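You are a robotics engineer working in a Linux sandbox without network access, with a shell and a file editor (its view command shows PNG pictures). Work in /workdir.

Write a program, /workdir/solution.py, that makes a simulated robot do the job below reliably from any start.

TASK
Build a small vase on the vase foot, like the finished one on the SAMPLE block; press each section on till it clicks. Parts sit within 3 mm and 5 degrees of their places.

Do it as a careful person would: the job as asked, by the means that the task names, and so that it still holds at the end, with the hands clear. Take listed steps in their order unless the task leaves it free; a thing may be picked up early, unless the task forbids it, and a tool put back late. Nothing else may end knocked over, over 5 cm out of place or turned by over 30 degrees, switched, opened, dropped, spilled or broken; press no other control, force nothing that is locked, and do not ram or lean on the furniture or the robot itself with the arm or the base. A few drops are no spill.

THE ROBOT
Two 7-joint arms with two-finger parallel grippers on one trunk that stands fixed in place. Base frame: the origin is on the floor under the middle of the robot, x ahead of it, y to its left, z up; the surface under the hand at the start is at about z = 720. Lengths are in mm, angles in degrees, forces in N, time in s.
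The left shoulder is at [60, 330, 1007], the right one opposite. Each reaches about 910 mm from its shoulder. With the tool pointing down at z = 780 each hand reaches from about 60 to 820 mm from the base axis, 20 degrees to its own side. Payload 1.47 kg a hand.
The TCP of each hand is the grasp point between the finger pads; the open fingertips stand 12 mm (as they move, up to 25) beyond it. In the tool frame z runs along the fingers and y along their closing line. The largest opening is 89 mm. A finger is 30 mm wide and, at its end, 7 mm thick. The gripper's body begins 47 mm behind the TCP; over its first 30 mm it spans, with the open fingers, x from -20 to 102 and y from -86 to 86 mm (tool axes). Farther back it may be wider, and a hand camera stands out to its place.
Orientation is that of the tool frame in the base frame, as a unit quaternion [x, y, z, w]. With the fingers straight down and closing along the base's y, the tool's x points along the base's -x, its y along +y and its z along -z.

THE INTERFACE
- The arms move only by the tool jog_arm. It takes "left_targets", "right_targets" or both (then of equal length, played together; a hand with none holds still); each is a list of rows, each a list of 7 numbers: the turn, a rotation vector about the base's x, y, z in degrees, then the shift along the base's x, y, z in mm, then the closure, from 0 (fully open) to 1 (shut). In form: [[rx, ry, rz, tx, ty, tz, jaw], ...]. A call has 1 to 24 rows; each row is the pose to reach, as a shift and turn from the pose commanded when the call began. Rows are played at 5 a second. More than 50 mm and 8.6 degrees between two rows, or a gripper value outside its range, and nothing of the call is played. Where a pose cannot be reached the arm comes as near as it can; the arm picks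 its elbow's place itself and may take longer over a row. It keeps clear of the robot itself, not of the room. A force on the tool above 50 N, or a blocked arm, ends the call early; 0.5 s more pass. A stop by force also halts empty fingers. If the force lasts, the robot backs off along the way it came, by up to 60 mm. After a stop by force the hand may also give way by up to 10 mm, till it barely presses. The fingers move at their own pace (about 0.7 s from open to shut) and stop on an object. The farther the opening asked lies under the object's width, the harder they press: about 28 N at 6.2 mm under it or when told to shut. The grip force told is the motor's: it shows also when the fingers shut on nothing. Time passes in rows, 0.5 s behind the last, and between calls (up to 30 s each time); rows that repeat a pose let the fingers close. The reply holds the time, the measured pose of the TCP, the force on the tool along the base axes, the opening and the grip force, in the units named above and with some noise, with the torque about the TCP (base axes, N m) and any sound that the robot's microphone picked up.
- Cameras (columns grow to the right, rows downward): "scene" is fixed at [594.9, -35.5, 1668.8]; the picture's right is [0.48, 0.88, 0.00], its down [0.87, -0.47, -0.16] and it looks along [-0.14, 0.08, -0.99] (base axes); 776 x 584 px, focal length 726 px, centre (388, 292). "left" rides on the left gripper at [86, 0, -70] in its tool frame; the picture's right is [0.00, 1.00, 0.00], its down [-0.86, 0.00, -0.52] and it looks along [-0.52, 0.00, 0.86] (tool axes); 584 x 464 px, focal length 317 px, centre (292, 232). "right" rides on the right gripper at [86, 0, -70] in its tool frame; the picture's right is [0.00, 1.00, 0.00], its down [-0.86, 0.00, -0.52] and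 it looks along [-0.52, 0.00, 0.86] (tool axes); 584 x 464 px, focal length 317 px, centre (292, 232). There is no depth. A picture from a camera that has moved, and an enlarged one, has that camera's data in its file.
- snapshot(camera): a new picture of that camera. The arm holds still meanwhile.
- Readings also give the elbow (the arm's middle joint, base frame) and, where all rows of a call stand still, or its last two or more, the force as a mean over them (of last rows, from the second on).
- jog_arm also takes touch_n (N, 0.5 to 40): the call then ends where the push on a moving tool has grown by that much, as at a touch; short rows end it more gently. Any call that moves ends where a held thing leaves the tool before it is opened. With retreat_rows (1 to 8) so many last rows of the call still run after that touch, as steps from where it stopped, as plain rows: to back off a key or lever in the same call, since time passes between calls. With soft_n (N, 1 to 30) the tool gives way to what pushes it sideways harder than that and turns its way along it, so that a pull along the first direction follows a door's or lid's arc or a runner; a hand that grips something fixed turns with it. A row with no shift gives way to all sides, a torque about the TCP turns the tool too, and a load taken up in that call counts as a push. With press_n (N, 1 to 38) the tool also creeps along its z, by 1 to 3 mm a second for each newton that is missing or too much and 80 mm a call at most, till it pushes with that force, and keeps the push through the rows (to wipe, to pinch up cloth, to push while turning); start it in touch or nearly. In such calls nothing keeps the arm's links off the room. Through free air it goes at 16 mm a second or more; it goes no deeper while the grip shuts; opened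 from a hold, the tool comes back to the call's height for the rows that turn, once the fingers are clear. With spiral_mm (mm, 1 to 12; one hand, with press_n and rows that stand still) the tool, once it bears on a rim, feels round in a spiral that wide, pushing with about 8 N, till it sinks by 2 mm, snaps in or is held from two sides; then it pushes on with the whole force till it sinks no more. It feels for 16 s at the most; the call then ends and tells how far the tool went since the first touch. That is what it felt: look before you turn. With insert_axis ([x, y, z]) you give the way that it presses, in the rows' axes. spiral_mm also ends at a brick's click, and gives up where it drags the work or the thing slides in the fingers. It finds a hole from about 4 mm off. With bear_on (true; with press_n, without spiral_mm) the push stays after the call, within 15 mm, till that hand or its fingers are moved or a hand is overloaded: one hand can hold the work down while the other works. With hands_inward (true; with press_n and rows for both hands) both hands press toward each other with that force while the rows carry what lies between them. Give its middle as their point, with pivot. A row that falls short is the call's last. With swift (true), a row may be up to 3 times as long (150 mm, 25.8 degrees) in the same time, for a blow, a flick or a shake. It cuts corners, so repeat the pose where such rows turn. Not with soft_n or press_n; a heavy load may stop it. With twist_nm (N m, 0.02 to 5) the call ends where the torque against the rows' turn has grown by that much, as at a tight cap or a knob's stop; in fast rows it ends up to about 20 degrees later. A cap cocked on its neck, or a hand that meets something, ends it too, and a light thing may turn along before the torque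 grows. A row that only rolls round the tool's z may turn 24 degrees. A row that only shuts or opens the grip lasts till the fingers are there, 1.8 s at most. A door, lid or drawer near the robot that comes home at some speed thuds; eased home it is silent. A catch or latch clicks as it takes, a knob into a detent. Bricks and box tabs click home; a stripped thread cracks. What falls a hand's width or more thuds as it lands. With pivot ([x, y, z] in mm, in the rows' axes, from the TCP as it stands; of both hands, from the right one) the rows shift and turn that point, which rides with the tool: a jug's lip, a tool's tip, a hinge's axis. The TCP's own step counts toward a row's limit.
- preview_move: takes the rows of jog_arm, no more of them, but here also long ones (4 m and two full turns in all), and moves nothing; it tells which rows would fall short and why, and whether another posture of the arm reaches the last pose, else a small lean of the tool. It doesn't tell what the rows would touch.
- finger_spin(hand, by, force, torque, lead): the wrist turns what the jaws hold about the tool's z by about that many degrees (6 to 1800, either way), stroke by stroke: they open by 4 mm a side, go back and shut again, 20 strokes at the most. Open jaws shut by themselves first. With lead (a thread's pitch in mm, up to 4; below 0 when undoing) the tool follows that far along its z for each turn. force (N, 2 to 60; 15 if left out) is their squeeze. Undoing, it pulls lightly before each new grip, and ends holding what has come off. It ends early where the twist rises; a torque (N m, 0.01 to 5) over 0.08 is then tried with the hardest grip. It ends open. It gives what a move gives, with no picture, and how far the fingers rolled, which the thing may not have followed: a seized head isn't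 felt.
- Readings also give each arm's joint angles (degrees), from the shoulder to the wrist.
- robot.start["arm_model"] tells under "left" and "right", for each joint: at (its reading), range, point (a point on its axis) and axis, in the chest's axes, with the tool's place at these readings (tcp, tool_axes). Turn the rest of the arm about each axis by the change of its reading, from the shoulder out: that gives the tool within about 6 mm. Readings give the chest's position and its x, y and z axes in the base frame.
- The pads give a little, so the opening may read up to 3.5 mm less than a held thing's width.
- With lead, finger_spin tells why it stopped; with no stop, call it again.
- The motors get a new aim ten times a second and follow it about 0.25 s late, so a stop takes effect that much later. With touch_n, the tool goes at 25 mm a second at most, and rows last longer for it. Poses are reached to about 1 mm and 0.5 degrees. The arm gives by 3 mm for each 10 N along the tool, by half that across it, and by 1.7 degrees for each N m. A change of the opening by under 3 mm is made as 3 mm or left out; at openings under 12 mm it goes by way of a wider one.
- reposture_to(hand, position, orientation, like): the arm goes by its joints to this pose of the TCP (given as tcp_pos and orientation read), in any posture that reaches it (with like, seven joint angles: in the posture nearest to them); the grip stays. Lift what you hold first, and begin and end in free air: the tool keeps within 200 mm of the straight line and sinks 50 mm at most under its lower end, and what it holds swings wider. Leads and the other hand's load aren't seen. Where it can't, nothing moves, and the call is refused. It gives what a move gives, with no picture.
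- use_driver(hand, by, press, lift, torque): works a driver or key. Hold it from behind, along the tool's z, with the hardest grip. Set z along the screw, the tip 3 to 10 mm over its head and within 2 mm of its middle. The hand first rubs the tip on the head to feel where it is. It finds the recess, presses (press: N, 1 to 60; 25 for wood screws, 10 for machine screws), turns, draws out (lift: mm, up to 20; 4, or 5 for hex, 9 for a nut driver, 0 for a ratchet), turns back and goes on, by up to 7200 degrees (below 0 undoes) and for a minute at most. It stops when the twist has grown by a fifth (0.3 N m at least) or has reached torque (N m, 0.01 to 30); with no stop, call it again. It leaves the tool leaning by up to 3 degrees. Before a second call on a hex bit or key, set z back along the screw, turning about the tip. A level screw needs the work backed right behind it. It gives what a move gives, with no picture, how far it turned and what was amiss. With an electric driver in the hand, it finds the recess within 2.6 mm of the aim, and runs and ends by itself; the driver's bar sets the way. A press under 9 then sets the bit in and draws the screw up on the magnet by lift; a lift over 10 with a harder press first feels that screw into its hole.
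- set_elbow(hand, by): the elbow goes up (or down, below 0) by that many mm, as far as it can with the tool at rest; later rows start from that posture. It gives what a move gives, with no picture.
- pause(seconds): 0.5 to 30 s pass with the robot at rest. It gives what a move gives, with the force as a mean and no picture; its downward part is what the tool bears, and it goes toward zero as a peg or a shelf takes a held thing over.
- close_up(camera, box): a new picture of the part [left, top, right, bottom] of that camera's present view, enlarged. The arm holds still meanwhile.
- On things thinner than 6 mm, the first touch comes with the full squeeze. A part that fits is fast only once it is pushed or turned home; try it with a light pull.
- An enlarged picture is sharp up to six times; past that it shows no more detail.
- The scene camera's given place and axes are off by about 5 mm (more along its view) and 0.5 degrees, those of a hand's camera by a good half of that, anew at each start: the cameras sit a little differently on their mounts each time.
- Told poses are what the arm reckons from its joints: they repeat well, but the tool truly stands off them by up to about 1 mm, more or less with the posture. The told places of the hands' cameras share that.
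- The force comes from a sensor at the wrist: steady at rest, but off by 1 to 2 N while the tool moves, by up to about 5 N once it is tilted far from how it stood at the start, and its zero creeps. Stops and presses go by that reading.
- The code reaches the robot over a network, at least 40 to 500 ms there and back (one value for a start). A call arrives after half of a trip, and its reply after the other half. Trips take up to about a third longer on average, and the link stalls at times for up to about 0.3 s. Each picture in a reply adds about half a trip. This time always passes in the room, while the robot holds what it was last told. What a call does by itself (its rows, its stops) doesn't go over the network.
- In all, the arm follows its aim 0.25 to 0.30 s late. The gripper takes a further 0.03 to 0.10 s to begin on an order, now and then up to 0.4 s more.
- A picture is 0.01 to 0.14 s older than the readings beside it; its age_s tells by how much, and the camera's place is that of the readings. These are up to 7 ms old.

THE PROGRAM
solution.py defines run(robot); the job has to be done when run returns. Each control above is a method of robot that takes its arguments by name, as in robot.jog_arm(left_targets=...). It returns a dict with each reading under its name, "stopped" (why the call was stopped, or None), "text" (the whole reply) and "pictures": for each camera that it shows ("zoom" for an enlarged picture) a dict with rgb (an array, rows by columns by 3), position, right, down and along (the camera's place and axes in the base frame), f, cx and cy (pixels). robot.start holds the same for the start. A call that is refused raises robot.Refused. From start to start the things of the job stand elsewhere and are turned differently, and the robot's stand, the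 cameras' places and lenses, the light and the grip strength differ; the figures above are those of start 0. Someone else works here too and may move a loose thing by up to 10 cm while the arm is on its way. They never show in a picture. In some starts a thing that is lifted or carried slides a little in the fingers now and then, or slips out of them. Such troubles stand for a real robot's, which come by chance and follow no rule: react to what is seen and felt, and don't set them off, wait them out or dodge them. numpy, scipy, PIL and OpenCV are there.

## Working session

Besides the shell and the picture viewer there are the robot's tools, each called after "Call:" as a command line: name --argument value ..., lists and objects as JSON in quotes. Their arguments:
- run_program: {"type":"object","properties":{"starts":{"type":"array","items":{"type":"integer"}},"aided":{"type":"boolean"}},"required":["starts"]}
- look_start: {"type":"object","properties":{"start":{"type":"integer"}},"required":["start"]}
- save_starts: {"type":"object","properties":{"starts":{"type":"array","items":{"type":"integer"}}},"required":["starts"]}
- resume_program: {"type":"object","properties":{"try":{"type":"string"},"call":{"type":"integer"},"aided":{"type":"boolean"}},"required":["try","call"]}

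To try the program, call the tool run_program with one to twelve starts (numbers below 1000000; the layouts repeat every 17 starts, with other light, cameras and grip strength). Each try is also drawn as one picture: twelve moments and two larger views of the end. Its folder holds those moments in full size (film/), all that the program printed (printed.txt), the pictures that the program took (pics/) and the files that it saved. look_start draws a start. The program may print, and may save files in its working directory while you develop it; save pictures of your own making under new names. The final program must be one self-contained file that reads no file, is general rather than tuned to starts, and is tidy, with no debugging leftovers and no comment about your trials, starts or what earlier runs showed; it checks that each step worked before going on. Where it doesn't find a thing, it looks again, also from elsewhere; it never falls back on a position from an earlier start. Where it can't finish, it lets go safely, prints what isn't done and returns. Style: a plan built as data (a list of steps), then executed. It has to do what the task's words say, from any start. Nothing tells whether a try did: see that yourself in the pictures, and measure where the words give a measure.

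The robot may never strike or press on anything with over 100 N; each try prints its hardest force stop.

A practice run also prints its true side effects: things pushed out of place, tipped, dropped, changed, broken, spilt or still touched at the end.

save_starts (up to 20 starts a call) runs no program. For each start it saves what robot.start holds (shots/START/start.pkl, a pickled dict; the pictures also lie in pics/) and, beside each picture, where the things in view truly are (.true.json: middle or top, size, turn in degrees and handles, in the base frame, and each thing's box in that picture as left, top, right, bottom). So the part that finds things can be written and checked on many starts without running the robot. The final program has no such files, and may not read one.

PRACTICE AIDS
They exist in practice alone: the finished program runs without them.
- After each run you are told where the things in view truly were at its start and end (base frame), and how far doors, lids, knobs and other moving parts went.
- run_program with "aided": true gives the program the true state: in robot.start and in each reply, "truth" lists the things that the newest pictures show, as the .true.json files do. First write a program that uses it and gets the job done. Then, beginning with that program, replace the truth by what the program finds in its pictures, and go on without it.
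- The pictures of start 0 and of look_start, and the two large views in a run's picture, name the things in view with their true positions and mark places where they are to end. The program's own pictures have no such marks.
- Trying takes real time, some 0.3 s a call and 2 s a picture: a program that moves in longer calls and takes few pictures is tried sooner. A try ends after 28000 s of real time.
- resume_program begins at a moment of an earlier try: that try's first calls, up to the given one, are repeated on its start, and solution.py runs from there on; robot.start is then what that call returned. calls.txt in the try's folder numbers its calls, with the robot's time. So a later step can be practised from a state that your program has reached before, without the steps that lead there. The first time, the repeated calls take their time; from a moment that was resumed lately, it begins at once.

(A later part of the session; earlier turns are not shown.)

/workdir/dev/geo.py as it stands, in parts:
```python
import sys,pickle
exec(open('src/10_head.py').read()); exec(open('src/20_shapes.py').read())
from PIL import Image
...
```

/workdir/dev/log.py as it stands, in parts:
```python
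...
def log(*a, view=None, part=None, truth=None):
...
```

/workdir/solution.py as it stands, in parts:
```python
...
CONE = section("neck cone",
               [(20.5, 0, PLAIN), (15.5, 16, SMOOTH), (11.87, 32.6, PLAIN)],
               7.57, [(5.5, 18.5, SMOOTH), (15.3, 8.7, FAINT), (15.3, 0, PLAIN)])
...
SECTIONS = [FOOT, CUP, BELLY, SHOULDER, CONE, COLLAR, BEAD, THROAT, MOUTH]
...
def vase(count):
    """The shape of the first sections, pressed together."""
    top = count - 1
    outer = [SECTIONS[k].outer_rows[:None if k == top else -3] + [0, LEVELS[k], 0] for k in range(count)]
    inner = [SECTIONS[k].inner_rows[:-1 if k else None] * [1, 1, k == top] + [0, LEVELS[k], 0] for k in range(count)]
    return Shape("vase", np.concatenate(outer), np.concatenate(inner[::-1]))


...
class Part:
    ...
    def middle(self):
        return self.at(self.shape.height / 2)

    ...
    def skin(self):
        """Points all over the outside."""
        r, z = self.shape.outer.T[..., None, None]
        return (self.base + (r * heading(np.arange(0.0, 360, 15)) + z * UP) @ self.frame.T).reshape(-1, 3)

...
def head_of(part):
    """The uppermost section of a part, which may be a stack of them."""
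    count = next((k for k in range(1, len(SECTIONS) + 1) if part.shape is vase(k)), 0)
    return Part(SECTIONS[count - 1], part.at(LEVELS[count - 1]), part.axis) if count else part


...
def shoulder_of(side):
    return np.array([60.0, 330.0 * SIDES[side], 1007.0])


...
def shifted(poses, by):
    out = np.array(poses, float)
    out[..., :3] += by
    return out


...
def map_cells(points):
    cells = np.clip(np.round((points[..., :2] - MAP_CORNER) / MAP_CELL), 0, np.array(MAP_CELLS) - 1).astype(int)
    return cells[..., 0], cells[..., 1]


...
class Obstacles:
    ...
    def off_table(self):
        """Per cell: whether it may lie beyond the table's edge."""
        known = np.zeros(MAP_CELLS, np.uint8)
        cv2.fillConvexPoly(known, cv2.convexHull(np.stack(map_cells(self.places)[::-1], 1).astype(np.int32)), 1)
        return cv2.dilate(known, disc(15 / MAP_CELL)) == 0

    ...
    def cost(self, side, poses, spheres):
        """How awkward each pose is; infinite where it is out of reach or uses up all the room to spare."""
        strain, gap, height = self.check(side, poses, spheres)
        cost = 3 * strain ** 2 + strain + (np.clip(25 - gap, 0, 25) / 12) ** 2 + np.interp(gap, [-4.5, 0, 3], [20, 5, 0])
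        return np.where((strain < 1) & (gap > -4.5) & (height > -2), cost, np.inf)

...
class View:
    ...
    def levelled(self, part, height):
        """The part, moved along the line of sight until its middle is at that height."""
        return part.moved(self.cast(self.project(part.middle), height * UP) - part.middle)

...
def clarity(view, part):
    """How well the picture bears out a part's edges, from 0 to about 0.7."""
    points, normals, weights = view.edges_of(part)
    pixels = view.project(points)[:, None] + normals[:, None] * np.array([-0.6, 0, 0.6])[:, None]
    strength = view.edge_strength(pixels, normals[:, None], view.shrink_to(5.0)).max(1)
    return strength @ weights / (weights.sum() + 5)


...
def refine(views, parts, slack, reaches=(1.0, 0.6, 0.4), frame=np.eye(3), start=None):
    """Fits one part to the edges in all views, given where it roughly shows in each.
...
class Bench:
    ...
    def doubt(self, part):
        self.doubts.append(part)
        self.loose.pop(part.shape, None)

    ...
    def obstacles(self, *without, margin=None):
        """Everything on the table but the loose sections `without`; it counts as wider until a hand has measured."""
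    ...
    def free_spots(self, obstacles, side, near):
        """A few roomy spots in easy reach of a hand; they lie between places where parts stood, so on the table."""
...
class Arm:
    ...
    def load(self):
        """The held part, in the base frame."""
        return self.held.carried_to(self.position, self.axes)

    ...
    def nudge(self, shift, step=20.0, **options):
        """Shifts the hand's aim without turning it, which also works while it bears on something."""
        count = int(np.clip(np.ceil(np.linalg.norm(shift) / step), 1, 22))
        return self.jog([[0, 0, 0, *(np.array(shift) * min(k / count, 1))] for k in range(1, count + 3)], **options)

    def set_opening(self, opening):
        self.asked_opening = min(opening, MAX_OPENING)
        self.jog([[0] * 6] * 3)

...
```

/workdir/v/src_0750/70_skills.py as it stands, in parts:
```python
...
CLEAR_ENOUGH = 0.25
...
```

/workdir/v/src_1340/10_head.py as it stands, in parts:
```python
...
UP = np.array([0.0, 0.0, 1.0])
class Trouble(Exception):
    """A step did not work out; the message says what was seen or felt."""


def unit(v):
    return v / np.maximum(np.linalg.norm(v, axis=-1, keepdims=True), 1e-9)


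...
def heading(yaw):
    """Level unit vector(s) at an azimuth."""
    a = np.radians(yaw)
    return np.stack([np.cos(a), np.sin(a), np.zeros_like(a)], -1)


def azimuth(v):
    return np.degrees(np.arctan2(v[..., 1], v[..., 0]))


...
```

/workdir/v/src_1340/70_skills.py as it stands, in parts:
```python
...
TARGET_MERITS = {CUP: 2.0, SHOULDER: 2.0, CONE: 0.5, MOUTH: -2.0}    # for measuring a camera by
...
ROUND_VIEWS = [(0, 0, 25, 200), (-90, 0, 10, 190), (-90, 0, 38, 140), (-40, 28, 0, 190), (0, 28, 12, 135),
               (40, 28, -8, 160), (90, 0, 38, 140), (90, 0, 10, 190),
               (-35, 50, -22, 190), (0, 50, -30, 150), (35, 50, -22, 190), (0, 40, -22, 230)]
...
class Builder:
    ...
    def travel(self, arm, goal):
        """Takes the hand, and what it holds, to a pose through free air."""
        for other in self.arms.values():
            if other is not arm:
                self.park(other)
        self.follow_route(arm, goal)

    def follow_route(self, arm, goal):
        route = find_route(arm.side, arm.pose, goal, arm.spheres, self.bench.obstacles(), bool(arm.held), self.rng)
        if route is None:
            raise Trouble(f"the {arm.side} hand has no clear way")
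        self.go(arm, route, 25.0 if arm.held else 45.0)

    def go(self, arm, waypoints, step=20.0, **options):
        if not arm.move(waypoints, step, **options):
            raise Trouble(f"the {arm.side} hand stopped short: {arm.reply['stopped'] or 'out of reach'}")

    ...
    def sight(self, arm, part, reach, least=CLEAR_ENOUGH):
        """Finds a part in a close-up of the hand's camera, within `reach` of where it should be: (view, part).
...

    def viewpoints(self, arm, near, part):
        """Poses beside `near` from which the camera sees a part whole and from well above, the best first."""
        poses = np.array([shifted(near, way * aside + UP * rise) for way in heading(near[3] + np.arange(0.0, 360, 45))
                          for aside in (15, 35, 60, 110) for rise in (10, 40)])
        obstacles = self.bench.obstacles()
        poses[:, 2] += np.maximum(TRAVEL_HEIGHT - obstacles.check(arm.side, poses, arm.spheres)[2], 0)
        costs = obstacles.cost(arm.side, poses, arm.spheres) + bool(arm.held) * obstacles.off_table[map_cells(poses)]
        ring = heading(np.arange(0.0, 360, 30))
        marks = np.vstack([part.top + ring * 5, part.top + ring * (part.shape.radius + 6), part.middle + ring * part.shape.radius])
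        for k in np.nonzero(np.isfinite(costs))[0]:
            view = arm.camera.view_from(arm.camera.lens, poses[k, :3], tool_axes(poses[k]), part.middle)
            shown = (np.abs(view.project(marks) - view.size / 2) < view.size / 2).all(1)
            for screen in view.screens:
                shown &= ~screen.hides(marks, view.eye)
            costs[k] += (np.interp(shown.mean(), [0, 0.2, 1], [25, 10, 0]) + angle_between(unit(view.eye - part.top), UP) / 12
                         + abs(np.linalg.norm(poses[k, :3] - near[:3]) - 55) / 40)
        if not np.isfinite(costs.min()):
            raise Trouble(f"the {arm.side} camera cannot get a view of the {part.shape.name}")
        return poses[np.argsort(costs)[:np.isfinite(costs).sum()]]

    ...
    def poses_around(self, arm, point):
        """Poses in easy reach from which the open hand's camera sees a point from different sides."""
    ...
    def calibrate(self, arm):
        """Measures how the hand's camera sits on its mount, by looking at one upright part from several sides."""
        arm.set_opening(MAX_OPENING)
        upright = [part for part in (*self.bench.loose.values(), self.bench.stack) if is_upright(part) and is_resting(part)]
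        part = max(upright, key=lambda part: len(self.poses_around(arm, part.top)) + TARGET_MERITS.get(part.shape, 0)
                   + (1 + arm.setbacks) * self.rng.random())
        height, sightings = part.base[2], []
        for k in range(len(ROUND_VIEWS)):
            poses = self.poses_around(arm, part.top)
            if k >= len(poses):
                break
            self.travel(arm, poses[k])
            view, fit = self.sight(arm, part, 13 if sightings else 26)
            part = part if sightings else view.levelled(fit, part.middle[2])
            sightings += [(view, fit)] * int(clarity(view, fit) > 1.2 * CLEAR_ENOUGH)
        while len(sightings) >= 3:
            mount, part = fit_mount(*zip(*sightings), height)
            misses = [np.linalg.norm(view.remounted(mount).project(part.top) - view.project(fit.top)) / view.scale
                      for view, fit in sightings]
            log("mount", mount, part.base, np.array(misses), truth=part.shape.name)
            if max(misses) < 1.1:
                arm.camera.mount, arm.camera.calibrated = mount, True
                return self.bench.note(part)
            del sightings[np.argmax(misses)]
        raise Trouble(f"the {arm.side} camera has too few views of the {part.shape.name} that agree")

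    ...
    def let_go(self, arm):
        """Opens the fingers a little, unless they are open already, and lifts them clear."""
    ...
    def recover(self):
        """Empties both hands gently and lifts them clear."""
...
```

```bash
cd /workdir && grep -n -E "sight|mount|=====|not where|too few" runs/027_start82/log.txt | awk '/neck bead 0/{f=1} f' | cut -c1-190 | head -60; echo; grep -n -B8 -A12 "#47" runs/027_start87/log.txt | cut -c1-220
```

```text
184:[346s c205] ===== put on the neck bead 0
191:[359s c213] sight neck bead [617.12 245.59 719.72] [ 0.4  -0.65 -0.28] 0.56 [0.24] cover 0.87 #39
192:[361s c215] sight neck bead [617.27 246.1  720.38] [0.09 0.52 0.38] 0.55 [] cover 0.96 #40
200:[373s c221] ===== put on the neck bead 1
210:[429s c235] sight neck collar [607.67  78.01 724.18] [-1.25  2.48  4.18] 0.35 [] cover 0.81 #41
211:[433s c237] sight neck collar [604.85  76.37 721.61] [-1.63 -3.26  1.61] 0.35 [] cover 0.65 #42
212:[436s c239] sight neck collar [605.19  73.25 722.91] [-1.29 -6.38  2.91] 0.26 [] cover 0.74 #43
213:[439s c241] sight neck collar [607.18  71.63 722.15] [ 0.7  -8.    2.15] 0.34 [] cover 0.59 #44
214:[443s c243] sight neck collar [610.69  73.3  723.94] [ 4.21 -6.34  3.94] 0.31 [] cover 0.84 #45
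215:[449s c245] sight neck collar [603.35  76.41 720.56] [-3.13 -3.23  0.56] 0.24 [] cover 0.78 #46
216:put on the neck bead: the vase is not where it seemed to be
217:[449s c245] ===== put on the neck bead 2
226:[498s c256] sight neck collar [607.88  77.89 724.46] [-1.04  2.35  4.46] 0.34 [] cover 0.81 #47
227:[502s c258] sight neck collar [604.7   77.04 721.82] [-1.93 -2.57  1.82] 0.32 [] cover 0.65 #48
228:[505s c260] sight neck collar [605.32  73.33 723.65] [-1.3  -6.28  3.65] 0.29 [] cover 0.74 #49
229:[508s c262] sight neck collar [607.52  71.94 722.18] [ 0.89 -7.67  2.18] 0.31 [] cover 0.6 #50
230:[512s c264] sight neck collar [610.69  73.33 724.95] [ 4.07 -6.29  4.95] 0.32 [] cover 0.84 #51
231:[518s c266] sight neck collar [603.96  76.43 720.65] [-2.66 -3.19  0.65] 0.23 [] cover 0.78 #52
232:put on the neck bead: the vase is not where it seemed to be
233:[518s c266] ===== put on the neck bead 3
242:[562s c277] sight neck collar [607.85  77.99 724.66] [-1.07  2.45  4.66] 0.34 [] cover 0.81 #53
243:[566s c279] sight neck collar [604.85  76.74 721.9 ] [-1.67 -3.07  1.9 ] 0.31 [] cover 0.65 #54
244:[569s c281] sight neck collar [605.01  73.49 722.72] [-1.52 -6.32  2.72] 0.25 [] cover 0.75 #55
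245:put on the neck bead: the vase is not where it seemed to be
246:[569s c281] ===== put on the neck bead 4
255:[616s c291] sight neck bead [551.44  91.71 719.78] [-0.1   0.17 -0.22] 0.5 [0.19] cover 0.9 #56
256:[618s c293] sight neck bead [551.67  91.7  720.22] [ 0.29 -0.02  0.22] 0.47 [] cover 0.79 #57
262:[633s c301] sight neck collar [609.25  75.79 719.27] [ 0.31  0.26 -0.73] 0.44 [] cover 0.49 #59
264:[635s c304] sight neck collar [608.99  76.   719.55] [-0.25  0.15 -0.45] 0.43 [] cover 0.46 #61
268:[642s c306] ===== press home the neck bead 0
276:[654s c313] ===== put on the throat tube 0
283:[684s c323] sight throat tube [ 419.6  -170.77  729.83] [-0.48 -0.65  0.76] 0.49 [] cover 0.86 #62
284:[686s c325] sight throat tube [ 419.1  -169.96  730.29] [-0.59  1.09  1.21] 0.48 [] cover 0.84 #63
290:[707s c334] sight neck bead [609.41  75.44 719.46] [ 0.25 -0.21 -0.54] 0.51 [] cover 0.79 #65
292:[710s c337] sight neck bead [609.48  75.3  719.57] [ 0.08 -0.53 -0.43] 0.36 [] cover 0.86 #67
296:[717s c339] ===== press home the throat tube 0
304:[729s c346] ===== put on the fluted mouth 0
309:[746s c354] sight fluted mouth [670.62 172.99 718.93] [-0.29 -0.89 -1.07] 0.63 [] cover 0.88 #68
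310:[748s c356] sight fluted mouth [670.77 173.24 719.36] [-0.2  -0.02 -0.64] 0.61 [] cover 0.88 #69
316:[760s c363] sight throat tube [609.44  75.58 719.66] [ 0.19  0.11 -0.34] 0.39 [] cover 0.9 #71
318:[763s c366] sight throat tube [609.77  75.38 720.13] [ 0.29 -0.17  0.13] 0.4 [] cover 0.8 #73
322:[770s c368] ===== press home the fluted mouth 0
323:[776s c372] sight fluted mouth [609.57  75.38 720.35] [ 0.08 -0.16  0.35] 0.58 [] cover 0.93 #74
324:[778s c374] sight fluted mouth [609.96  75.1  721.36] [ 0.42 -0.31  1.36] 0.4 [] cover 0.88 #75
336:[797s c384] ===== take the hands clear 0

179-[450s c226] load [-0.83  0.34 -0.53] [ 0.   -0.01 -0.01] 0.05 [(0.52)] 14.3 #43 TRUE [474.0, -74.0, 897.0] 2
180-[450s c227] sight shoulder ring [480.04 -65.83 726.71] [-3.82 -4.78  6.71] 0.34 [] cover 0.92 #44
181-[452s c229] load [-0.08  0.17  0.29] [ 0. -0. -0.] 0.5 [(0.53)] 14.0 #45 TRUE [483.0, -64.0, 857.0] 2
182-[452s c230] sight shoulder ring [483.6  -60.65 720.23] [0.88 2.29 0.23] 0.3 [] cover 0.78 #46
183-[452s c230] both [483.57 -60.55 825.01] [-0.65  0.74  0.08] [0. 0. 1.] 0.09 0.32 edges 67.6 TRUE [485.0, -61.0, 809.0] 0
184-[456s c231] over [-0.31 -0.26 -0.08] [ 0.7  0.1 -0.7] [ 78.   70.8 -13.6  66.2 -69.5 112.1 133.3]
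185-[458s c232] entered -0.28 [-0.41 -0.56 -2.18] [ 0.2 -0.3  0.9] True None
186-[460s c233] entered 0.12 [-0.11 -0.76 -2.68] [-0.1 -0.2  1.4] True None
187:[464s c236] load [-0.06  0.05  0.53] [ 0.    0.   -0.02] 0.46 [(0.5)] 14.0 #47 TRUE [472.0, -73.0, 897.0] 1
188-[464s c237] sight shoulder ring [479.46 -67.87 719.42] [-3.25 -4.94 -0.58] 0.25 [] cover 0.99 #48
189-[466s c239] load [-0.06 -0.08  0.14] [ 0.  0. -0.] 0.54 [(0.54)] 14.0 #49 TRUE [479.0, -67.0, 857.0] 1
190-[466s c240] sight shoulder ring [479.28 -64.5  719.71] [ 0.03  3.59 -0.29] 0.28 [] cover 0.74 #50
191-[466s c240] both [478.43 -65.2  825.96] [-0.77  2.76  1.13] [0.01 0.   1.  ] 0.06 0.29 edges 59.6 TRUE [485.0, -61.0, 809.0] 0
192-[469s c241] over [ 0.47 -0.03 -0.12] [ 0.7  0.  -0.7] [ 78.6  70.8 -13.8  65.4 -68.6 112.1 132.5]
193-[472s c242] entered 0.82 [ 0.47 -0.13 -3.42] [0.  0.  1.1] True None
194-[474s c243] entered 0.87 [ 0.57 -0.43 -3.42] [0.4 0.  1.5] True None
195-[477s c246] load [ 0.08 -0.03 -0.  ] [ 0.  0. -0.] 0.52 [(0.52)] 14.0 #51 TRUE [469.0, -78.0, 897.0] 0
196-[477s c247] sight shoulder ring [476.84 -57.15 720.29] [-2.41 10.94  0.29] 0.01 [] cover 0.82 #52
197-put on the neck cone: the vase is not where it seemed to be
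198-[477s c247] ===== put on the neck cone 2
199-[477s c247] recover 14.0 [455.4 -92.7 922.9] [469.03 -78.6  876.83]
```

```bash
cd /workdir && sed -n 150,215p runs/027_start87/log.txt | cut -c1-200; python3 -c "
from PIL import Image
ims=[Image.open(f'runs/027_start87/fit{n:03d}.jpg').resize((584,464)) for n in (44,46,48,50)]+[Image.open(f'runs/027_start82/fit{n:03d}.jpg').resize((584,464)) for n in (43,46)]
W=Image.new('RGB',(584*3,464*2))
for i,im in enumerate(ims): W.paste(im,(584*(i%3),464*(i//3)))
W.save('v/m1.jpg')"
```

```text
[319s c185]    search neck cone [((0.63), ([597., -87., 735.]), 105), ((0.54), ([597., -87., 735.]), 105)]
[319s c185] CHECK neck cone true [599.0, -91.0, 735.0] 105 seen (([598., -91., 735.]), 105)
[319s c185] survey [] {'fluted mouth': (([699.,  45., 734.]), 0), 'neck bead': (([731.,  98., 733.]), 0), 'neck collar': (([ 569., -280.,  733.]), 0), 'throat tube': (([576., -24., 730.]), 86), 'neck 
[319s c185] choose 6.84 ('left', ([ 572.49, -104.34,  747.17, -151.76,    0.  ])) 4.34 None
[349s c188] sight shoulder ring [483.75 -60.81 718.21] [ 0.15  0.26 -1.79] 0.46 [] cover 0.91 #33
[354s c190] sight shoulder ring [485.04 -60.06 718.29] [ 0.8   1.18 -1.71] 0.49 [] cover 0.9 #34
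[356s c192] sight shoulder ring [485.26 -60.45 718.29] [ 1.02  0.79 -1.71] 0.45 [] cover 0.91 #35
[360s c194] sight shoulder ring [484.81 -61.49 717.31] [ 0.58 -0.25 -2.69] 0.46 [] cover 0.92 #36
[365s c196] sight shoulder ring [485.46 -61.51 717.71] [ 1.22 -0.27 -2.29] 0.51 [] cover 0.88 #37
[369s c198] sight shoulder ring [485.01 -61.74 718.36] [ 0.77 -0.5  -1.64] 0.47 [] cover 0.92 #38
[372s c200] sight shoulder ring [485.19 -61.53 718.27] [ 0.95 -0.3  -1.73] 0.48 [] cover 0.9 #39
[378s c202] sight shoulder ring [485.22 -62.22 718.1 ] [ 0.99 -0.98 -1.9 ] 0.45 [] cover 0.91 #40
[378s c202] mount [-0.41  0.36 -1.88 -0.02 -0.01 -0.07] [485.1  -60.97 720.04] [0.62 0.17 0.18 0.19 0.05 0.13 0.27 0.34]
[393s c207]    stack 1.24
[393s c214]    found fluted mouth 1.54 0.0
[393s c214]    found neck bead 1.38 0.0
[393s c214]    found neck collar 1.18 0.0
[393s c214]    found neck cone 1.28 104.83
[393s c214]    found throat tube 1.05 85.71
[393s c214]    search neck cone [((0.63), ([597., -87., 735.]), 105), ((0.54), ([597., -87., 735.]), 105)]
[393s c214] CHECK neck cone true [599.0, -91.0, 735.0] 105 seen (([598., -91., 735.]), 105)
[393s c214] survey [] {'fluted mouth': (([699.,  45., 734.]), 0), 'neck bead': (([731.,  98., 733.]), 0), 'neck collar': (([ 569., -280.,  733.]), 0), 'throat tube': (([576., -24., 730.]), 86), 'neck 
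[393s c214] choose 5.38 ('left', ([ 572.57, -104.36,  747.17, -151.78,    0.  ])) 2.88 None
[427s c217] sight neck cone [616.88 -81.34 739.85] [1.65 0.12 0.04] 0.51 [] cover 0.82 #41
[429s c219] sight neck cone [616.56 -81.58 739.38] [-0.36 -0.24 -0.44] 0.55 [] cover 0.86 #42
[429s c219] both [582.45 -99.82 728.35] [-0.13  0.04 -0.09] [-0.85 -0.46 -0.26] 0.37 0.54 edges 325.5 TRUE [599.0, -91.0, 735.0] 105
[436s c221] down [-0.16  0.45  0.07] [0.1 0.6 0. ] None
[438s c222] grip 14.3 15.14 [-0.16  0.45  0.17] [0.  0.6 0.1] 28.4
[439s c223] yaw 47.31 [469.87 -76.26 881.35  47.31 105.07]
[450s c226] load [-0.83  0.34 -0.53] [ 0.   -0.01 -0.01] 0.05 [(0.52)] 14.3 #43 TRUE [474.0, -74.0, 897.0] 2
[450s c227] sight shoulder ring [480.04 -65.83 726.71] [-3.82 -4.78  6.71] 0.34 [] cover 0.92 #44
[452s c229] load [-0.08  0.17  0.29] [ 0. -0. -0.] 0.5 [(0.53)] 14.0 #45 TRUE [483.0, -64.0, 857.0] 2
[452s c230] sight shoulder ring [483.6  -60.65 720.23] [0.88 2.29 0.23] 0.3 [] cover 0.78 #46
[452s c230] both [483.57 -60.55 825.01] [-0.65  0.74  0.08] [0. 0. 1.] 0.09 0.32 edges 67.6 TRUE [485.0, -61.0, 809.0] 0
[456s c231] over [-0.31 -0.26 -0.08] [ 0.7  0.1 -0.7] [ 78.   70.8 -13.6  66.2 -69.5 112.1 133.3]
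[458s c232] entered -0.28 [-0.41 -0.56 -2.18] [ 0.2 -0.3  0.9] True None
[460s c233] entered 0.12 [-0.11 -0.76 -2.68] [-0.1 -0.2  1.4] True None
[464s c236] load [-0.06  0.05  0.53] [ 0.    0.   -0.02] 0.46 [(0.5)] 14.0 #47 TRUE [472.0, -73.0, 897.0] 1
[464s c237] sight shoulder ring [479.46 -67.87 719.42] [-3.25 -4.94 -0.58] 0.25 [] cover 0.99 #48
[466s c239] load [-0.06 -0.08  0.14] [ 0.  0. -0.] 0.54 [(0.54)] 14.0 #49 TRUE [479.0, -67.0, 857.0] 1
[466s c240] sight shoulder ring [479.28 -64.5  719.71] [ 0.03  3.59 -0.29] 0.28 [] cover 0.74 #50
[466s c240] both [478.43 -65.2  825.96] [-0.77  2.76  1.13] [0.01 0.   1.  ] 0.06 0.29 edges 59.6 TRUE [485.0, -61.0, 809.0] 0
[469s c241] over [ 0.47 -0.03 -0.12] [ 0.7  0.  -0.7] [ 78.6  70.8 -13.8  65.4 -68.6 112.1 132.5]
[472s c242] entered 0.82 [ 0.47 -0.13 -3.42] [0.  0.  1.1] True None
[474s c243] entered 0.87 [ 0.57 -0.43 -3.42] [0.4 0.  1.5] True None
[477s c246] load [ 0.08 -0.03 -0.  ] [ 0.  0. -0.] 0.52 [(0.52)] 14.0 #51 TRUE [469.0, -78.0, 897.0] 0
[477s c247] sight shoulder ring [476.84 -57.15 720.29] [-2.41 10.94  0.29] 0.01 [] cover 0.82 #52
put on the neck cone: the vase is not where it seemed to be
[477s c247] ===== put on the neck cone 2
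[477s c247] recover 14.0 [455.4 -92.7 922.9] [469.03 -78.6  876.83]
[481s c248] set down 3.08 [637.14  72.58 746.91 -24.06  -2.  ]
[493s c251] put [ 0.06  0.02 -0.11] [0.5 0.7 0.4] stopped in row 15 (left hand): the force on the tool changed by as much as was asked; the commanded pose now lies on the row's line, as far along as t
[501s c256]    stack 1.26
[501s c263]    found fluted mouth 1.54 0.0
[501s c263]    found neck bead 1.38 0.0
[501s c263]    found neck collar 1.18 0.0
[501s c263]    found neck cone 1.07 104.83
[501s c263]    found throat tube 1.04 85.71
[501s c263]    search neck cone [((0.57), ([608.,  89., 735.]), 105), ((0.51), ([608.,  89., 735.]), 105)]
[501s c263] CHECK neck cone true [609.0, 84.0, 734.0] 104 seen (([608.,  85., 735.]), 105)
[501s c263] survey [] {'fluted mouth': (([699.,  45., 734.]), 0), 'neck bead': (([731.,  97., 733.]), 0), 'neck collar': (([ 569., -280.,  733.]), 0), 'throat tube': (([576., -24., 730.]), 86), 'neck 
[501s c263] choose 2.89 ('left', ([634.74,  73.04, 747.17, -23.89,   0.  ])) 0.39 None
[528s c265] sight neck cone [591.26  93.13 739.77] [ 0.79  0.48 -0.04] 0.52 [] cover 0.86 #53
[530s c267] sight neck cone [591.57  93.23 739.19] [ 0.28  0.1  -0.63] 0.56 [] cover 0.87 #54
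[530s c267] both [626.93  77.28 728.31] [ 0.12  0.05 -0.07] [ 0.88 -0.4  -0.25] 0.45 0.54 edges 325.78 TRUE [609.0, 84.0, 734.0] 104
[537s c269] down [ 0.22 -0.02  0.42] [0.4 0.6 0.1] None
```

View /workdir/v/m1.jpg

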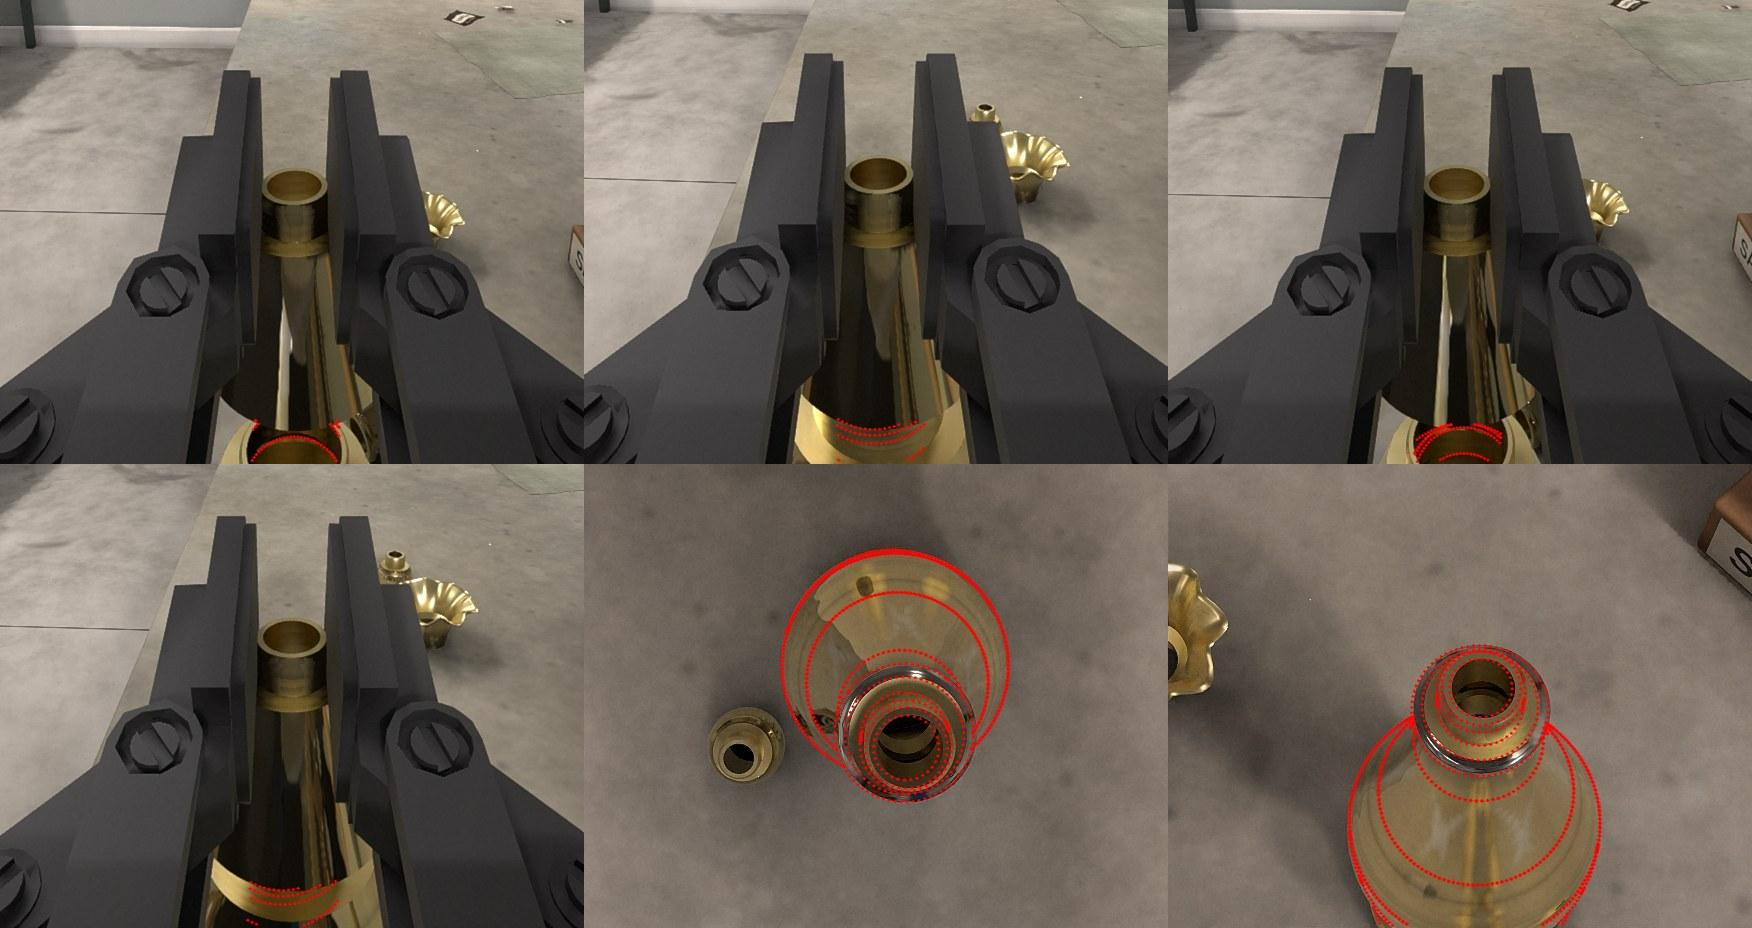

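```bash
cd /workdir && cat dev/x9.py; echo ------; cat dev/x7.py; echo -----; cat dev/rep.sh
```

```text
_run2 = _run
def _run(robot):
    for k in range(2, 9): TARGET_MERITS[vase(k)] = 5
    due = SECTIONS[3 + int(robot.start['left_tcp_pos'][0] * 10) % 5]
    take_up = Builder.take_up
    def other(b, shape):
        if shape is due and sum(a.camera.calibrated for a in b.arms.values()) == 1:
            for a in b.arms.values(): a.setbacks = 2 * a.camera.calibrated
        return take_up(b, shape)
    Builder.take_up = other
    _run2(robot)
------

_run0 = _run
def _run(robot):
    rng = np.random.default_rng(int(abs(robot.start['left_tcp_pos'][0] * 1000 + robot.start['pictures']['scene']['position'][0] * 10)))
    due = {s: int(rng.integers(3, 19)) for s in SECTIONS[1:] if rng.random() < 0.5}
    jog = Arm.jog
    def slipping(arm, rows, **options):
        shape = arm.held and arm.held.shape
        if shape not in due or options or not arm.grips: return jog(arm, rows, **options)
        rows = np.array(rows, float)
        if due[shape] + 3 >= len(rows):
            due[shape] = max(due[shape] - len(rows), 1); return jog(arm, rows)
        k = due.pop(shape); wide = 1 - (arm.opening + 9) / MAX_OPENING
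        t = [[*map(float, r), 1.0 if i < k else wide] for i, r in enumerate(rows[:k + 2])]
        arm.parked = False
        rep = arm.robot.jog_arm(**{f'{arm.side}_targets': t})
        rep = arm.robot.jog_arm(**{f'{arm.side}_targets': [[0] * 6 + [1.0]] * 4})
        rep['stopped'] = 'INJECTED slip'; arm.take(rep, arm.aim)
        log('INJECT', shape.name, arm.load.base)
        return False
    Arm.jog = slipping
    survey = Bench.survey
    def told(bench, wanted):
        out = survey(bench, wanted)
        if wanted and bench.doubted(wanted) and wanted.name in _T:
            t = _T[wanted.name]; p = bench.loose.get(wanted)
            log('CHECK', wanted.name, 'true', t['centre'], t['tilt'], 'seen', p and (p.middle.round(), round(p.lean)))
            if t['centre'][2] < 600: raise KeyError('FLOOR')
        return out
    Bench.survey = told
    try: _run0(robot)
    except KeyError as e:
        if 'FLOOR' not in str(e): raise
        print('Not done: on the floor')
-----
#!/bin/sh
# short report of a batch
for d in runs/$1_start*; do echo "#### $d $(tail -3 $d/log.txt | grep -oE '^\[[0-9]+s' | tail -1)"; grep -E "!!|^(put|press|take)[^[]*:|Not done|vase is built|Traceback|Error|lookout|INJECT|CHECK|choose.*(girth|ends|stem|'spigot)" $d/log.txt | grep -vE "jog_arm snap None|INJECTED|jog_arm None stopped.*held thing" | sed -E 's/ +/ /g; s/; the commanded pose.*//' | cut -c1-${2:-170}
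echo "snaps $(grep -c 'jog_arm snap' $d/log.txt)  entered: $(grep entered $d/log.txt | awk '{printf "%s ", $4}')"; done
```

```bash
cd /workdir && python3 - <<'E'
import re
p='src/10_head.py'; s=open(p).read()
s=s.replace('''    """A step did not work out; the message says what was seen or felt."""
''','''    """A step did not work out; the message says what was seen or felt."""


class OutOfReach(Trouble):
    """A hand could not get to a pose, though it met nothing."""
''')
open(p,'w').write(s)
p='src/70_skills.py'; s=open(p).read()
s=s.replace('''            raise Trouble(f"the {arm.side} hand has no clear way")''','''            raise OutOfReach(f"the {arm.side} hand has no clear way")''')
s=s.replace('''            raise Trouble(f"the {arm.side} hand stopped short: {arm.reply['stopped'] or 'out of reach'}")''',
'''            reason = arm.reply["stopped"]
            raise (Trouble if reason else OutOfReach)(f"the {arm.side} hand stopped short: {reason or 'out of reach'}")''')
old=s[s.index("        height, sightings = part.base[2], []"):s.index("        while len(sightings) >= 3:")]
new='''        height, sightings = head_of(part).base[2], []
        for k in range(len(ROUND_VIEWS)):
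            for pose in self.poses_around(arm, part.top)[k:k + 1]:
                with suppress(OutOfReach):
                    self.travel(arm, pose)
                    view, fit = self.sight(arm, part, 13, 0) if sightings else self.sight(arm, part, 26)
                    part = part if sightings else view.levelled(fit, part.middle[2])
                    fit = refine([view], [head_of(fit)], np.array([2, 2, 3, 0, 0, 0]))
                    log("head", fit.base, clarity(view, fit))
                    sightings += [(view, fit)] * int(clarity(view, fit) > 1.2 * CLEAR_ENOUGH)
'''
s=s.replace(old,new)
old=s[s.index("    def viewpoints(self, arm, near, part):"):s.index("        obstacles = self.bench.obstacles()\n        poses[:, 2] +=")]
new='''    def viewpoints(self, arm, near, part):
        """Poses beside `near` from which the camera sees a part whole and from well above, the best first.

        The hand keeps its lean unless that leaves the camera half blind.
        """
        poses = np.array([shifted([*near[:4], tilt], way * aside + UP * rise) for tilt in {near[4], min(near[4], 60)}
                          for way in heading(near[3] + np.arange(0.0, 360, 45)) for aside in (15, 35, 60, 110) for rise in (10, 40)])
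'''
s=s.replace(old,new)
s=s.replace('''        costs = obstacles.cost(arm.side, poses, arm.spheres) + bool(arm.held) * obstacles.off_table[map_cells(poses)]
''','''        costs = obstacles.cost(arm.side, poses, arm.spheres) + bool(arm.held) * obstacles.off_table[map_cells(poses)]
        costs += 6 * (poses[:, 4] != near[4])
''')
s=s.replace('''        if not np.isfinite(costs.min()):
            raise Trouble(f"the {arm.side} camera cannot get''','''        log("viewpoints", part.shape.name, near[4], {round(t): round(float(costs[poses[:, 4] == t].min()), 1) for t in set(poses[:, 4])})
        if not np.isfinite(costs.min()):
            raise Trouble(f"the {arm.side} camera cannot get''')
open(p,'w').write(s)
E
cat > dev/x10.py <<'E'

_run3 = _run
def _run(robot):
    # knocks the cone over on purpose (sets it down lying), and forces the other arm with stack calibration
    for k in range(2, 9): TARGET_MERITS[vase(k)] = 5
    due = SECTIONS[6 + int(robot.start['left_tcp_pos'][0] * 10) % 3]
    take_up = Builder.take_up
    done = []
    def other(b, shape):
        if shape is due and sum(a.camera.calibrated for a in b.arms.values()) == 1:
            for a in b.arms.values(): a.setbacks = 2 * a.camera.calibrated
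        if shape is CONE and not done:
            done.append(1)
            arm = take_up(b, shape)
            spot = b.bench.free_spots(b.bench.obstacles(), arm.side, arm.position)[0]
            pose = np.array([*spot[:2], 830, azimuth(spot - shoulder_of(arm.side)), 85.0])
            try:
                b.travel(arm, pose)
                arm.nudge(-UP * max(arm.load.skin()[:, 2].min() - 735, 0), 3.0, touch_n=4)
                log('INJECT', arm.load.base, arm.load.lean)
                b.bench.doubt(arm.load); arm.set_opening(50); arm.low = True; b.let_go(arm)
            except Trouble as e:
                log('harness', e); b.recover()
        return take_up(b, shape)
    Builder.take_up = other
    _run3(robot)
E
cat src/*.py dev/log.py dev/x10.py > solution.py && python3 -c "import ast;ast.parse(open('solution.py').read())"
```

```text
(no output)
```

Call:
run_program --starts '[87,82,81,83,84,85]' --aided true

```text
start 87: the program ran to its end; ended at 885 s after 445 calls; force stops 0; side effects: none; picture: runs/028_start87/film.png
truly, at the start (base frame, mm): vase foot middle [485.0, -61.0, 737.0], turned 30.0 degrees; lower belly cup middle [583.0, -160.0, 736.0], turned 98.0 degrees; belly ring middle [613.0, 96.0, 736.0], turned -83.0 degrees; shoulder ring middle [440.0, -169.0, 736.0], turned 152.0 degrees; neck cone middle [667.0, -53.0, 740.0], turned -171.0 degrees; neck collar middle [570.0, -280.0, 733.0], turned -34.0 degrees; neck bead middle [732.0, 97.0, 733.0], turned -103.0 degrees; throat tube middle [577.0, -24.0, 730.0], turned 88.0 degrees; fluted mouth middle [699.0, 44.0, 734.0], turned -132.0 degrees; small sample vase middle [750.0, -85.0, 857.0], turned -135.0 degrees; hammer middle [728.0, -276.0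, 736.0], turned -127.0 degrees
truly, at the end (base frame, mm): vase foot middle [485.0, -61.0, 737.0], turned 30.0 degrees; lower belly cup middle [485.0, -61.0, 762.0], turned 111.0 degrees; belly ring middle [485.0, -61.0, 785.0], turned -112.0 degrees; shoulder ring middle [485.0, -61.0, 809.0], turned 165.0 degrees; neck cone middle [485.0, -61.0, 837.0], turned -100.0 degrees; neck collar middle [485.0, -61.0, 863.0], turned 2.0 degrees; neck bead middle [485.0, -61.0, 880.0], turned -155.0 degrees; throat tube middle [485.0, -61.0, 901.0], turned 33.0 degrees; fluted mouth middle [485.0, -61.0, 922.0], turned -151.0 degrees
put on the belly ring: the right hand stopped short: stopped in row 7 (right hand): the held thing left the tool; the commanded pose is now the measured one
put on the neck collar: the right hand stopped short: stopped in row 5 (right hand): the held thing left the tool; the commanded pose is now the measured one
The vase is built; every section clicked.

start 82: the program ran to its end; ended at 688 s after 373 calls; force stops 0; side effects: none; picture: runs/028_start82/film.png
truly, at the start (base frame, mm): vase foot middle [608.0, 76.0, 737.0], turned 40.0 degrees; lower belly cup middle [483.0, 63.0, 736.0], turned -162.0 degrees; belly ring middle [736.0, 88.0, 736.0], turned -179.0 degrees; shoulder ring middle [550.0, -80.0, 736.0], turned 127.0 degrees; neck cone middle [563.0, 16.0, 740.0], turned 50.0 degrees; neck collar middle [420.0, -33.0, 733.0], turned 114.0 degrees; neck bead middle [617.0, 246.0, 733.0], turned 82.0 degrees; throat tube middle [414.0, -156.0, 730.0], turned -148.0 degrees; fluted mouth middle [671.0, 173.0, 734.0], turned 82.0 degrees; small sample vase middle [714.0, -49.0, 857.0], turned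 -135.0 degrees; sample block middle [714.0, -49.0, 734.0], turned -135.0 degrees; hammer middle [693.0, -240.0, 736.0], turned -127.0 degrees; spanner middle [863.0, -14.0, 725.0], turned -130.0 degrees
truly, at the end (base frame, mm): vase foot middle [609.0, 76.0, 737.0], turned 37.0 degrees; lower belly cup middle [609.0, 76.0, 762.0], turned -160.0 degrees; belly ring middle [609.0, 76.0, 785.0], turned 143.0 degrees; shoulder ring middle [609.0, 76.0, 809.0], turned 141.0 degrees; neck cone middle [609.0, 76.0, 837.0], turned -156.0 degrees; neck collar middle [609.0, 76.0, 863.0], turned 135.0 degrees; neck bead middle [609.0, 76.0, 880.0], turned 66.0 degrees; throat tube middle [609.0, 76.0, 901.0], turned 126.0 degrees; fluted mouth middle [609.0, 76.0, 922.0], turned 41.0 degrees
put on the neck cone: the neck cone is not where it seemed to be
The vase is built; every section clicked.

start 81: the program ran to its end; ended at 770 s after 390 calls; force stops 0; side effects: none; picture: runs/028_start81/film.png
truly, at the start (base frame, mm): vase foot middle [591.0, -148.0, 737.0], turned 120.0 degrees; lower belly cup middle [511.0, -209.0, 736.0], turned -37.0 degrees; belly ring middle [722.0, 108.0, 736.0], turned -9.0 degrees; shoulder ring middle [327.0, -197.0, 736.0], turned -108.0 degrees; neck cone middle [520.0, 61.0, 740.0], turned 169.0 degrees; neck collar middle [452.0, -12.0, 733.0], turned 2.0 degrees; neck bead middle [523.0, -60.0, 733.0], turned -55.0 degrees; throat tube middle [411.0, -91.0, 730.0], turned 134.0 degrees; fluted mouth middle [596.0, 159.0, 734.0], turned -151.0 degrees; small sample vase middle [679.0, -85.0, 857.0], turned -135.0 degrees; hammer middle [658.0, -276.0, 736.0], turned -127.0 degrees; sample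 block middle [679.0, -85.0, 734.0], turned -135.0 degrees
truly, at the end (base frame, mm): vase foot middle [592.0, -149.0, 737.0], turned 122.0 degrees; lower belly cup middle [592.0, -149.0, 762.0], turned -60.0 degrees; belly ring middle [592.0, -149.0, 785.0], turned -15.0 degrees; shoulder ring middle [592.0, -149.0, 809.0], turned -11.0 degrees; neck cone middle [592.0, -149.0, 837.0], turned -178.0 degrees; neck collar middle [592.0, -149.0, 863.0], turned -51.0 degrees; neck bead middle [592.0, -149.0, 880.0], turned -127.0 degrees; throat tube middle [592.0, -149.0, 901.0], turned -146.0 degrees; fluted mouth middle [592.0, -149.0, 922.0], turned -170.0 degrees
put on the neck cone: the neck cone is not where it seemed to be
put on the neck cone: the neck cone is not where it seemed to be
The vase is built; every section clicked.

start 83: the program ran to its end; ended at 697 s after 397 calls; force stops 0; side effects: none; picture: runs/028_start83/film.png
truly, at the start (base frame, mm): vase foot middle [585.0, -121.0, 737.0], turned -72.0 degrees; lower belly cup middle [384.0, -123.0, 736.0], turned 110.0 degrees; belly ring middle [820.0, 42.0, 736.0], turned -89.0 degrees; shoulder ring middle [544.0, -275.0, 736.0], turned -20.0 degrees; neck cone middle [650.0, 18.0, 740.0], turned -127.0 degrees; neck collar middle [481.0, -154.0, 733.0], turned -139.0 degrees; neck bead middle [687.0, 167.0, 733.0], turned -72.0 degrees; throat tube middle [564.0, -45.0, 730.0], turned 94.0 degrees; fluted mouth middle [540.0, 59.0, 734.0], turned -54.0 degrees; small sample vase middle [750.0, -85.0, 857.0], turned -135.0 degrees
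truly, at the end (base frame, mm): vase foot middle [586.0, -121.0, 737.0], turned -70.0 degrees; lower belly cup middle [586.0, -121.0, 762.0], turned -174.0 degrees; belly ring middle [586.0, -121.0, 785.0], turned -135.0 degrees; shoulder ring middle [586.0, -121.0, 809.0], turned -3.0 degrees; neck cone middle [586.0, -121.0, 837.0], turned 151.0 degrees; neck collar middle [586.0, -121.0, 863.0], turned 177.0 degrees; neck bead middle [586.0, -121.0, 880.0], turned -67.0 degrees; throat tube middle [586.0, -121.0, 901.0], turned 155.0 degrees; fluted mouth middle [586.0, -121.0, 922.0], turned -71.0 degrees
The vase is built; every section clicked.

start 84: the program ran to its end; ended at 581 s after 332 calls; force stops 0; side effects: none; picture: runs/028_start84/film.png
truly, at the start (base frame, mm): vase foot middle [688.0, -162.0, 737.0], turned 80.0 degrees; lower belly cup middle [598.0, -8.0, 736.0], turned 16.0 degrees; belly ring middle [629.0, 140.0, 736.0], turned -88.0 degrees; shoulder ring middle [564.0, -98.0, 736.0], turned 65.0 degrees; neck cone middle [515.0, -20.0, 740.0], turned -85.0 degrees; neck collar middle [451.0, -134.0, 733.0], turned -166.0 degrees; neck bead middle [476.0, 91.0, 733.0], turned 156.0 degrees; throat tube middle [541.0, 65.0, 730.0], turned -107.0 degrees; fluted mouth middle [398.0, -30.0, 734.0], turned 36.0 degrees; small sample vase middle [690.0, 20.0, 857.0], turned -90.0 degrees; sample block middle [690.0, 20.0, 734.0], turned -90.0 degrees; spanner middle [770.0, 150.0, 725.0], turned -85.0 degrees
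truly, at the end (base frame, mm): vase foot middle [689.0, -162.0, 737.0], turned 79.0 degrees; lower belly cup middle [689.0, -162.0, 762.0], turned 60.0 degrees; belly ring middle [689.0, -162.0, 785.0], turned -128.0 degrees; shoulder ring middle [689.0, -162.0, 809.0], turned 58.0 degrees; neck cone middle [689.0, -162.0, 837.0], turned 46.0 degrees; neck collar middle [689.0, -162.0, 863.0], turned -179.0 degrees; neck bead middle [689.0, -162.0, 880.0], turned 125.0 degrees; throat tube middle [689.0, -162.0, 901.0], turned -105.0 degrees; fluted mouth middle [689.0, -162.0, 922.0], turned -5.0 degrees
The vase is built; every section clicked.

start 85: the program ran to its end; ended at 739 s after 359 calls; force stops 0; side effects: none; picture: runs/028_start85/film.png
truly, at the start (base frame, mm): vase foot middle [553.0, -65.0, 737.0], turned -129.0 degrees; lower belly cup middle [339.0, -127.0, 736.0], turned 4.0 degrees; belly ring middle [644.0, 28.0, 736.0], turned -171.0 degrees; shoulder ring middle [443.0, -190.0, 736.0], turned -16.0 degrees; neck cone middle [759.0, 55.0, 740.0], turned 25.0 degrees; neck collar middle [546.0, -196.0, 733.0], turned -120.0 degrees; neck bead middle [567.0, 176.0, 733.0], turned -70.0 degrees; throat tube middle [532.0, 6.0, 730.0], turned 103.0 degrees; fluted mouth middle [531.0, 85.0, 734.0], turned 49.0 degrees; small sample vase middle [679.0, -85.0, 857.0], turned -135.0 degrees; hammer middle [658.0, -276.0, 736.0], turned -127.0 degrees; sample block middle [679.0, -85.0, 734.0], turned -135.0 degrees
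truly, at the end (base frame, mm): vase foot middle [554.0, -65.0, 737.0], turned -128.0 degrees; lower belly cup middle [554.0, -65.0, 762.0], turned 10.0 degrees; belly ring middle [554.0, -65.0, 785.0], turned 164.0 degrees; shoulder ring middle [554.0, -65.0, 809.0], turned -16.0 degrees; neck cone middle [554.0, -65.0, 837.0], turned -2.0 degrees; neck collar middle [554.0, -65.0, 863.0], turned -112.0 degrees; neck bead middle [554.0, -65.0, 880.0], turned -90.0 degrees; throat tube middle [554.0, -65.0, 901.0], turned 103.0 degrees; fluted mouth middle [554.0, -65.0, 922.0], turned 37.0 degrees
put on the neck cone: the neck cone is not where it seemed to be
The vase is built; every section clicked.
```

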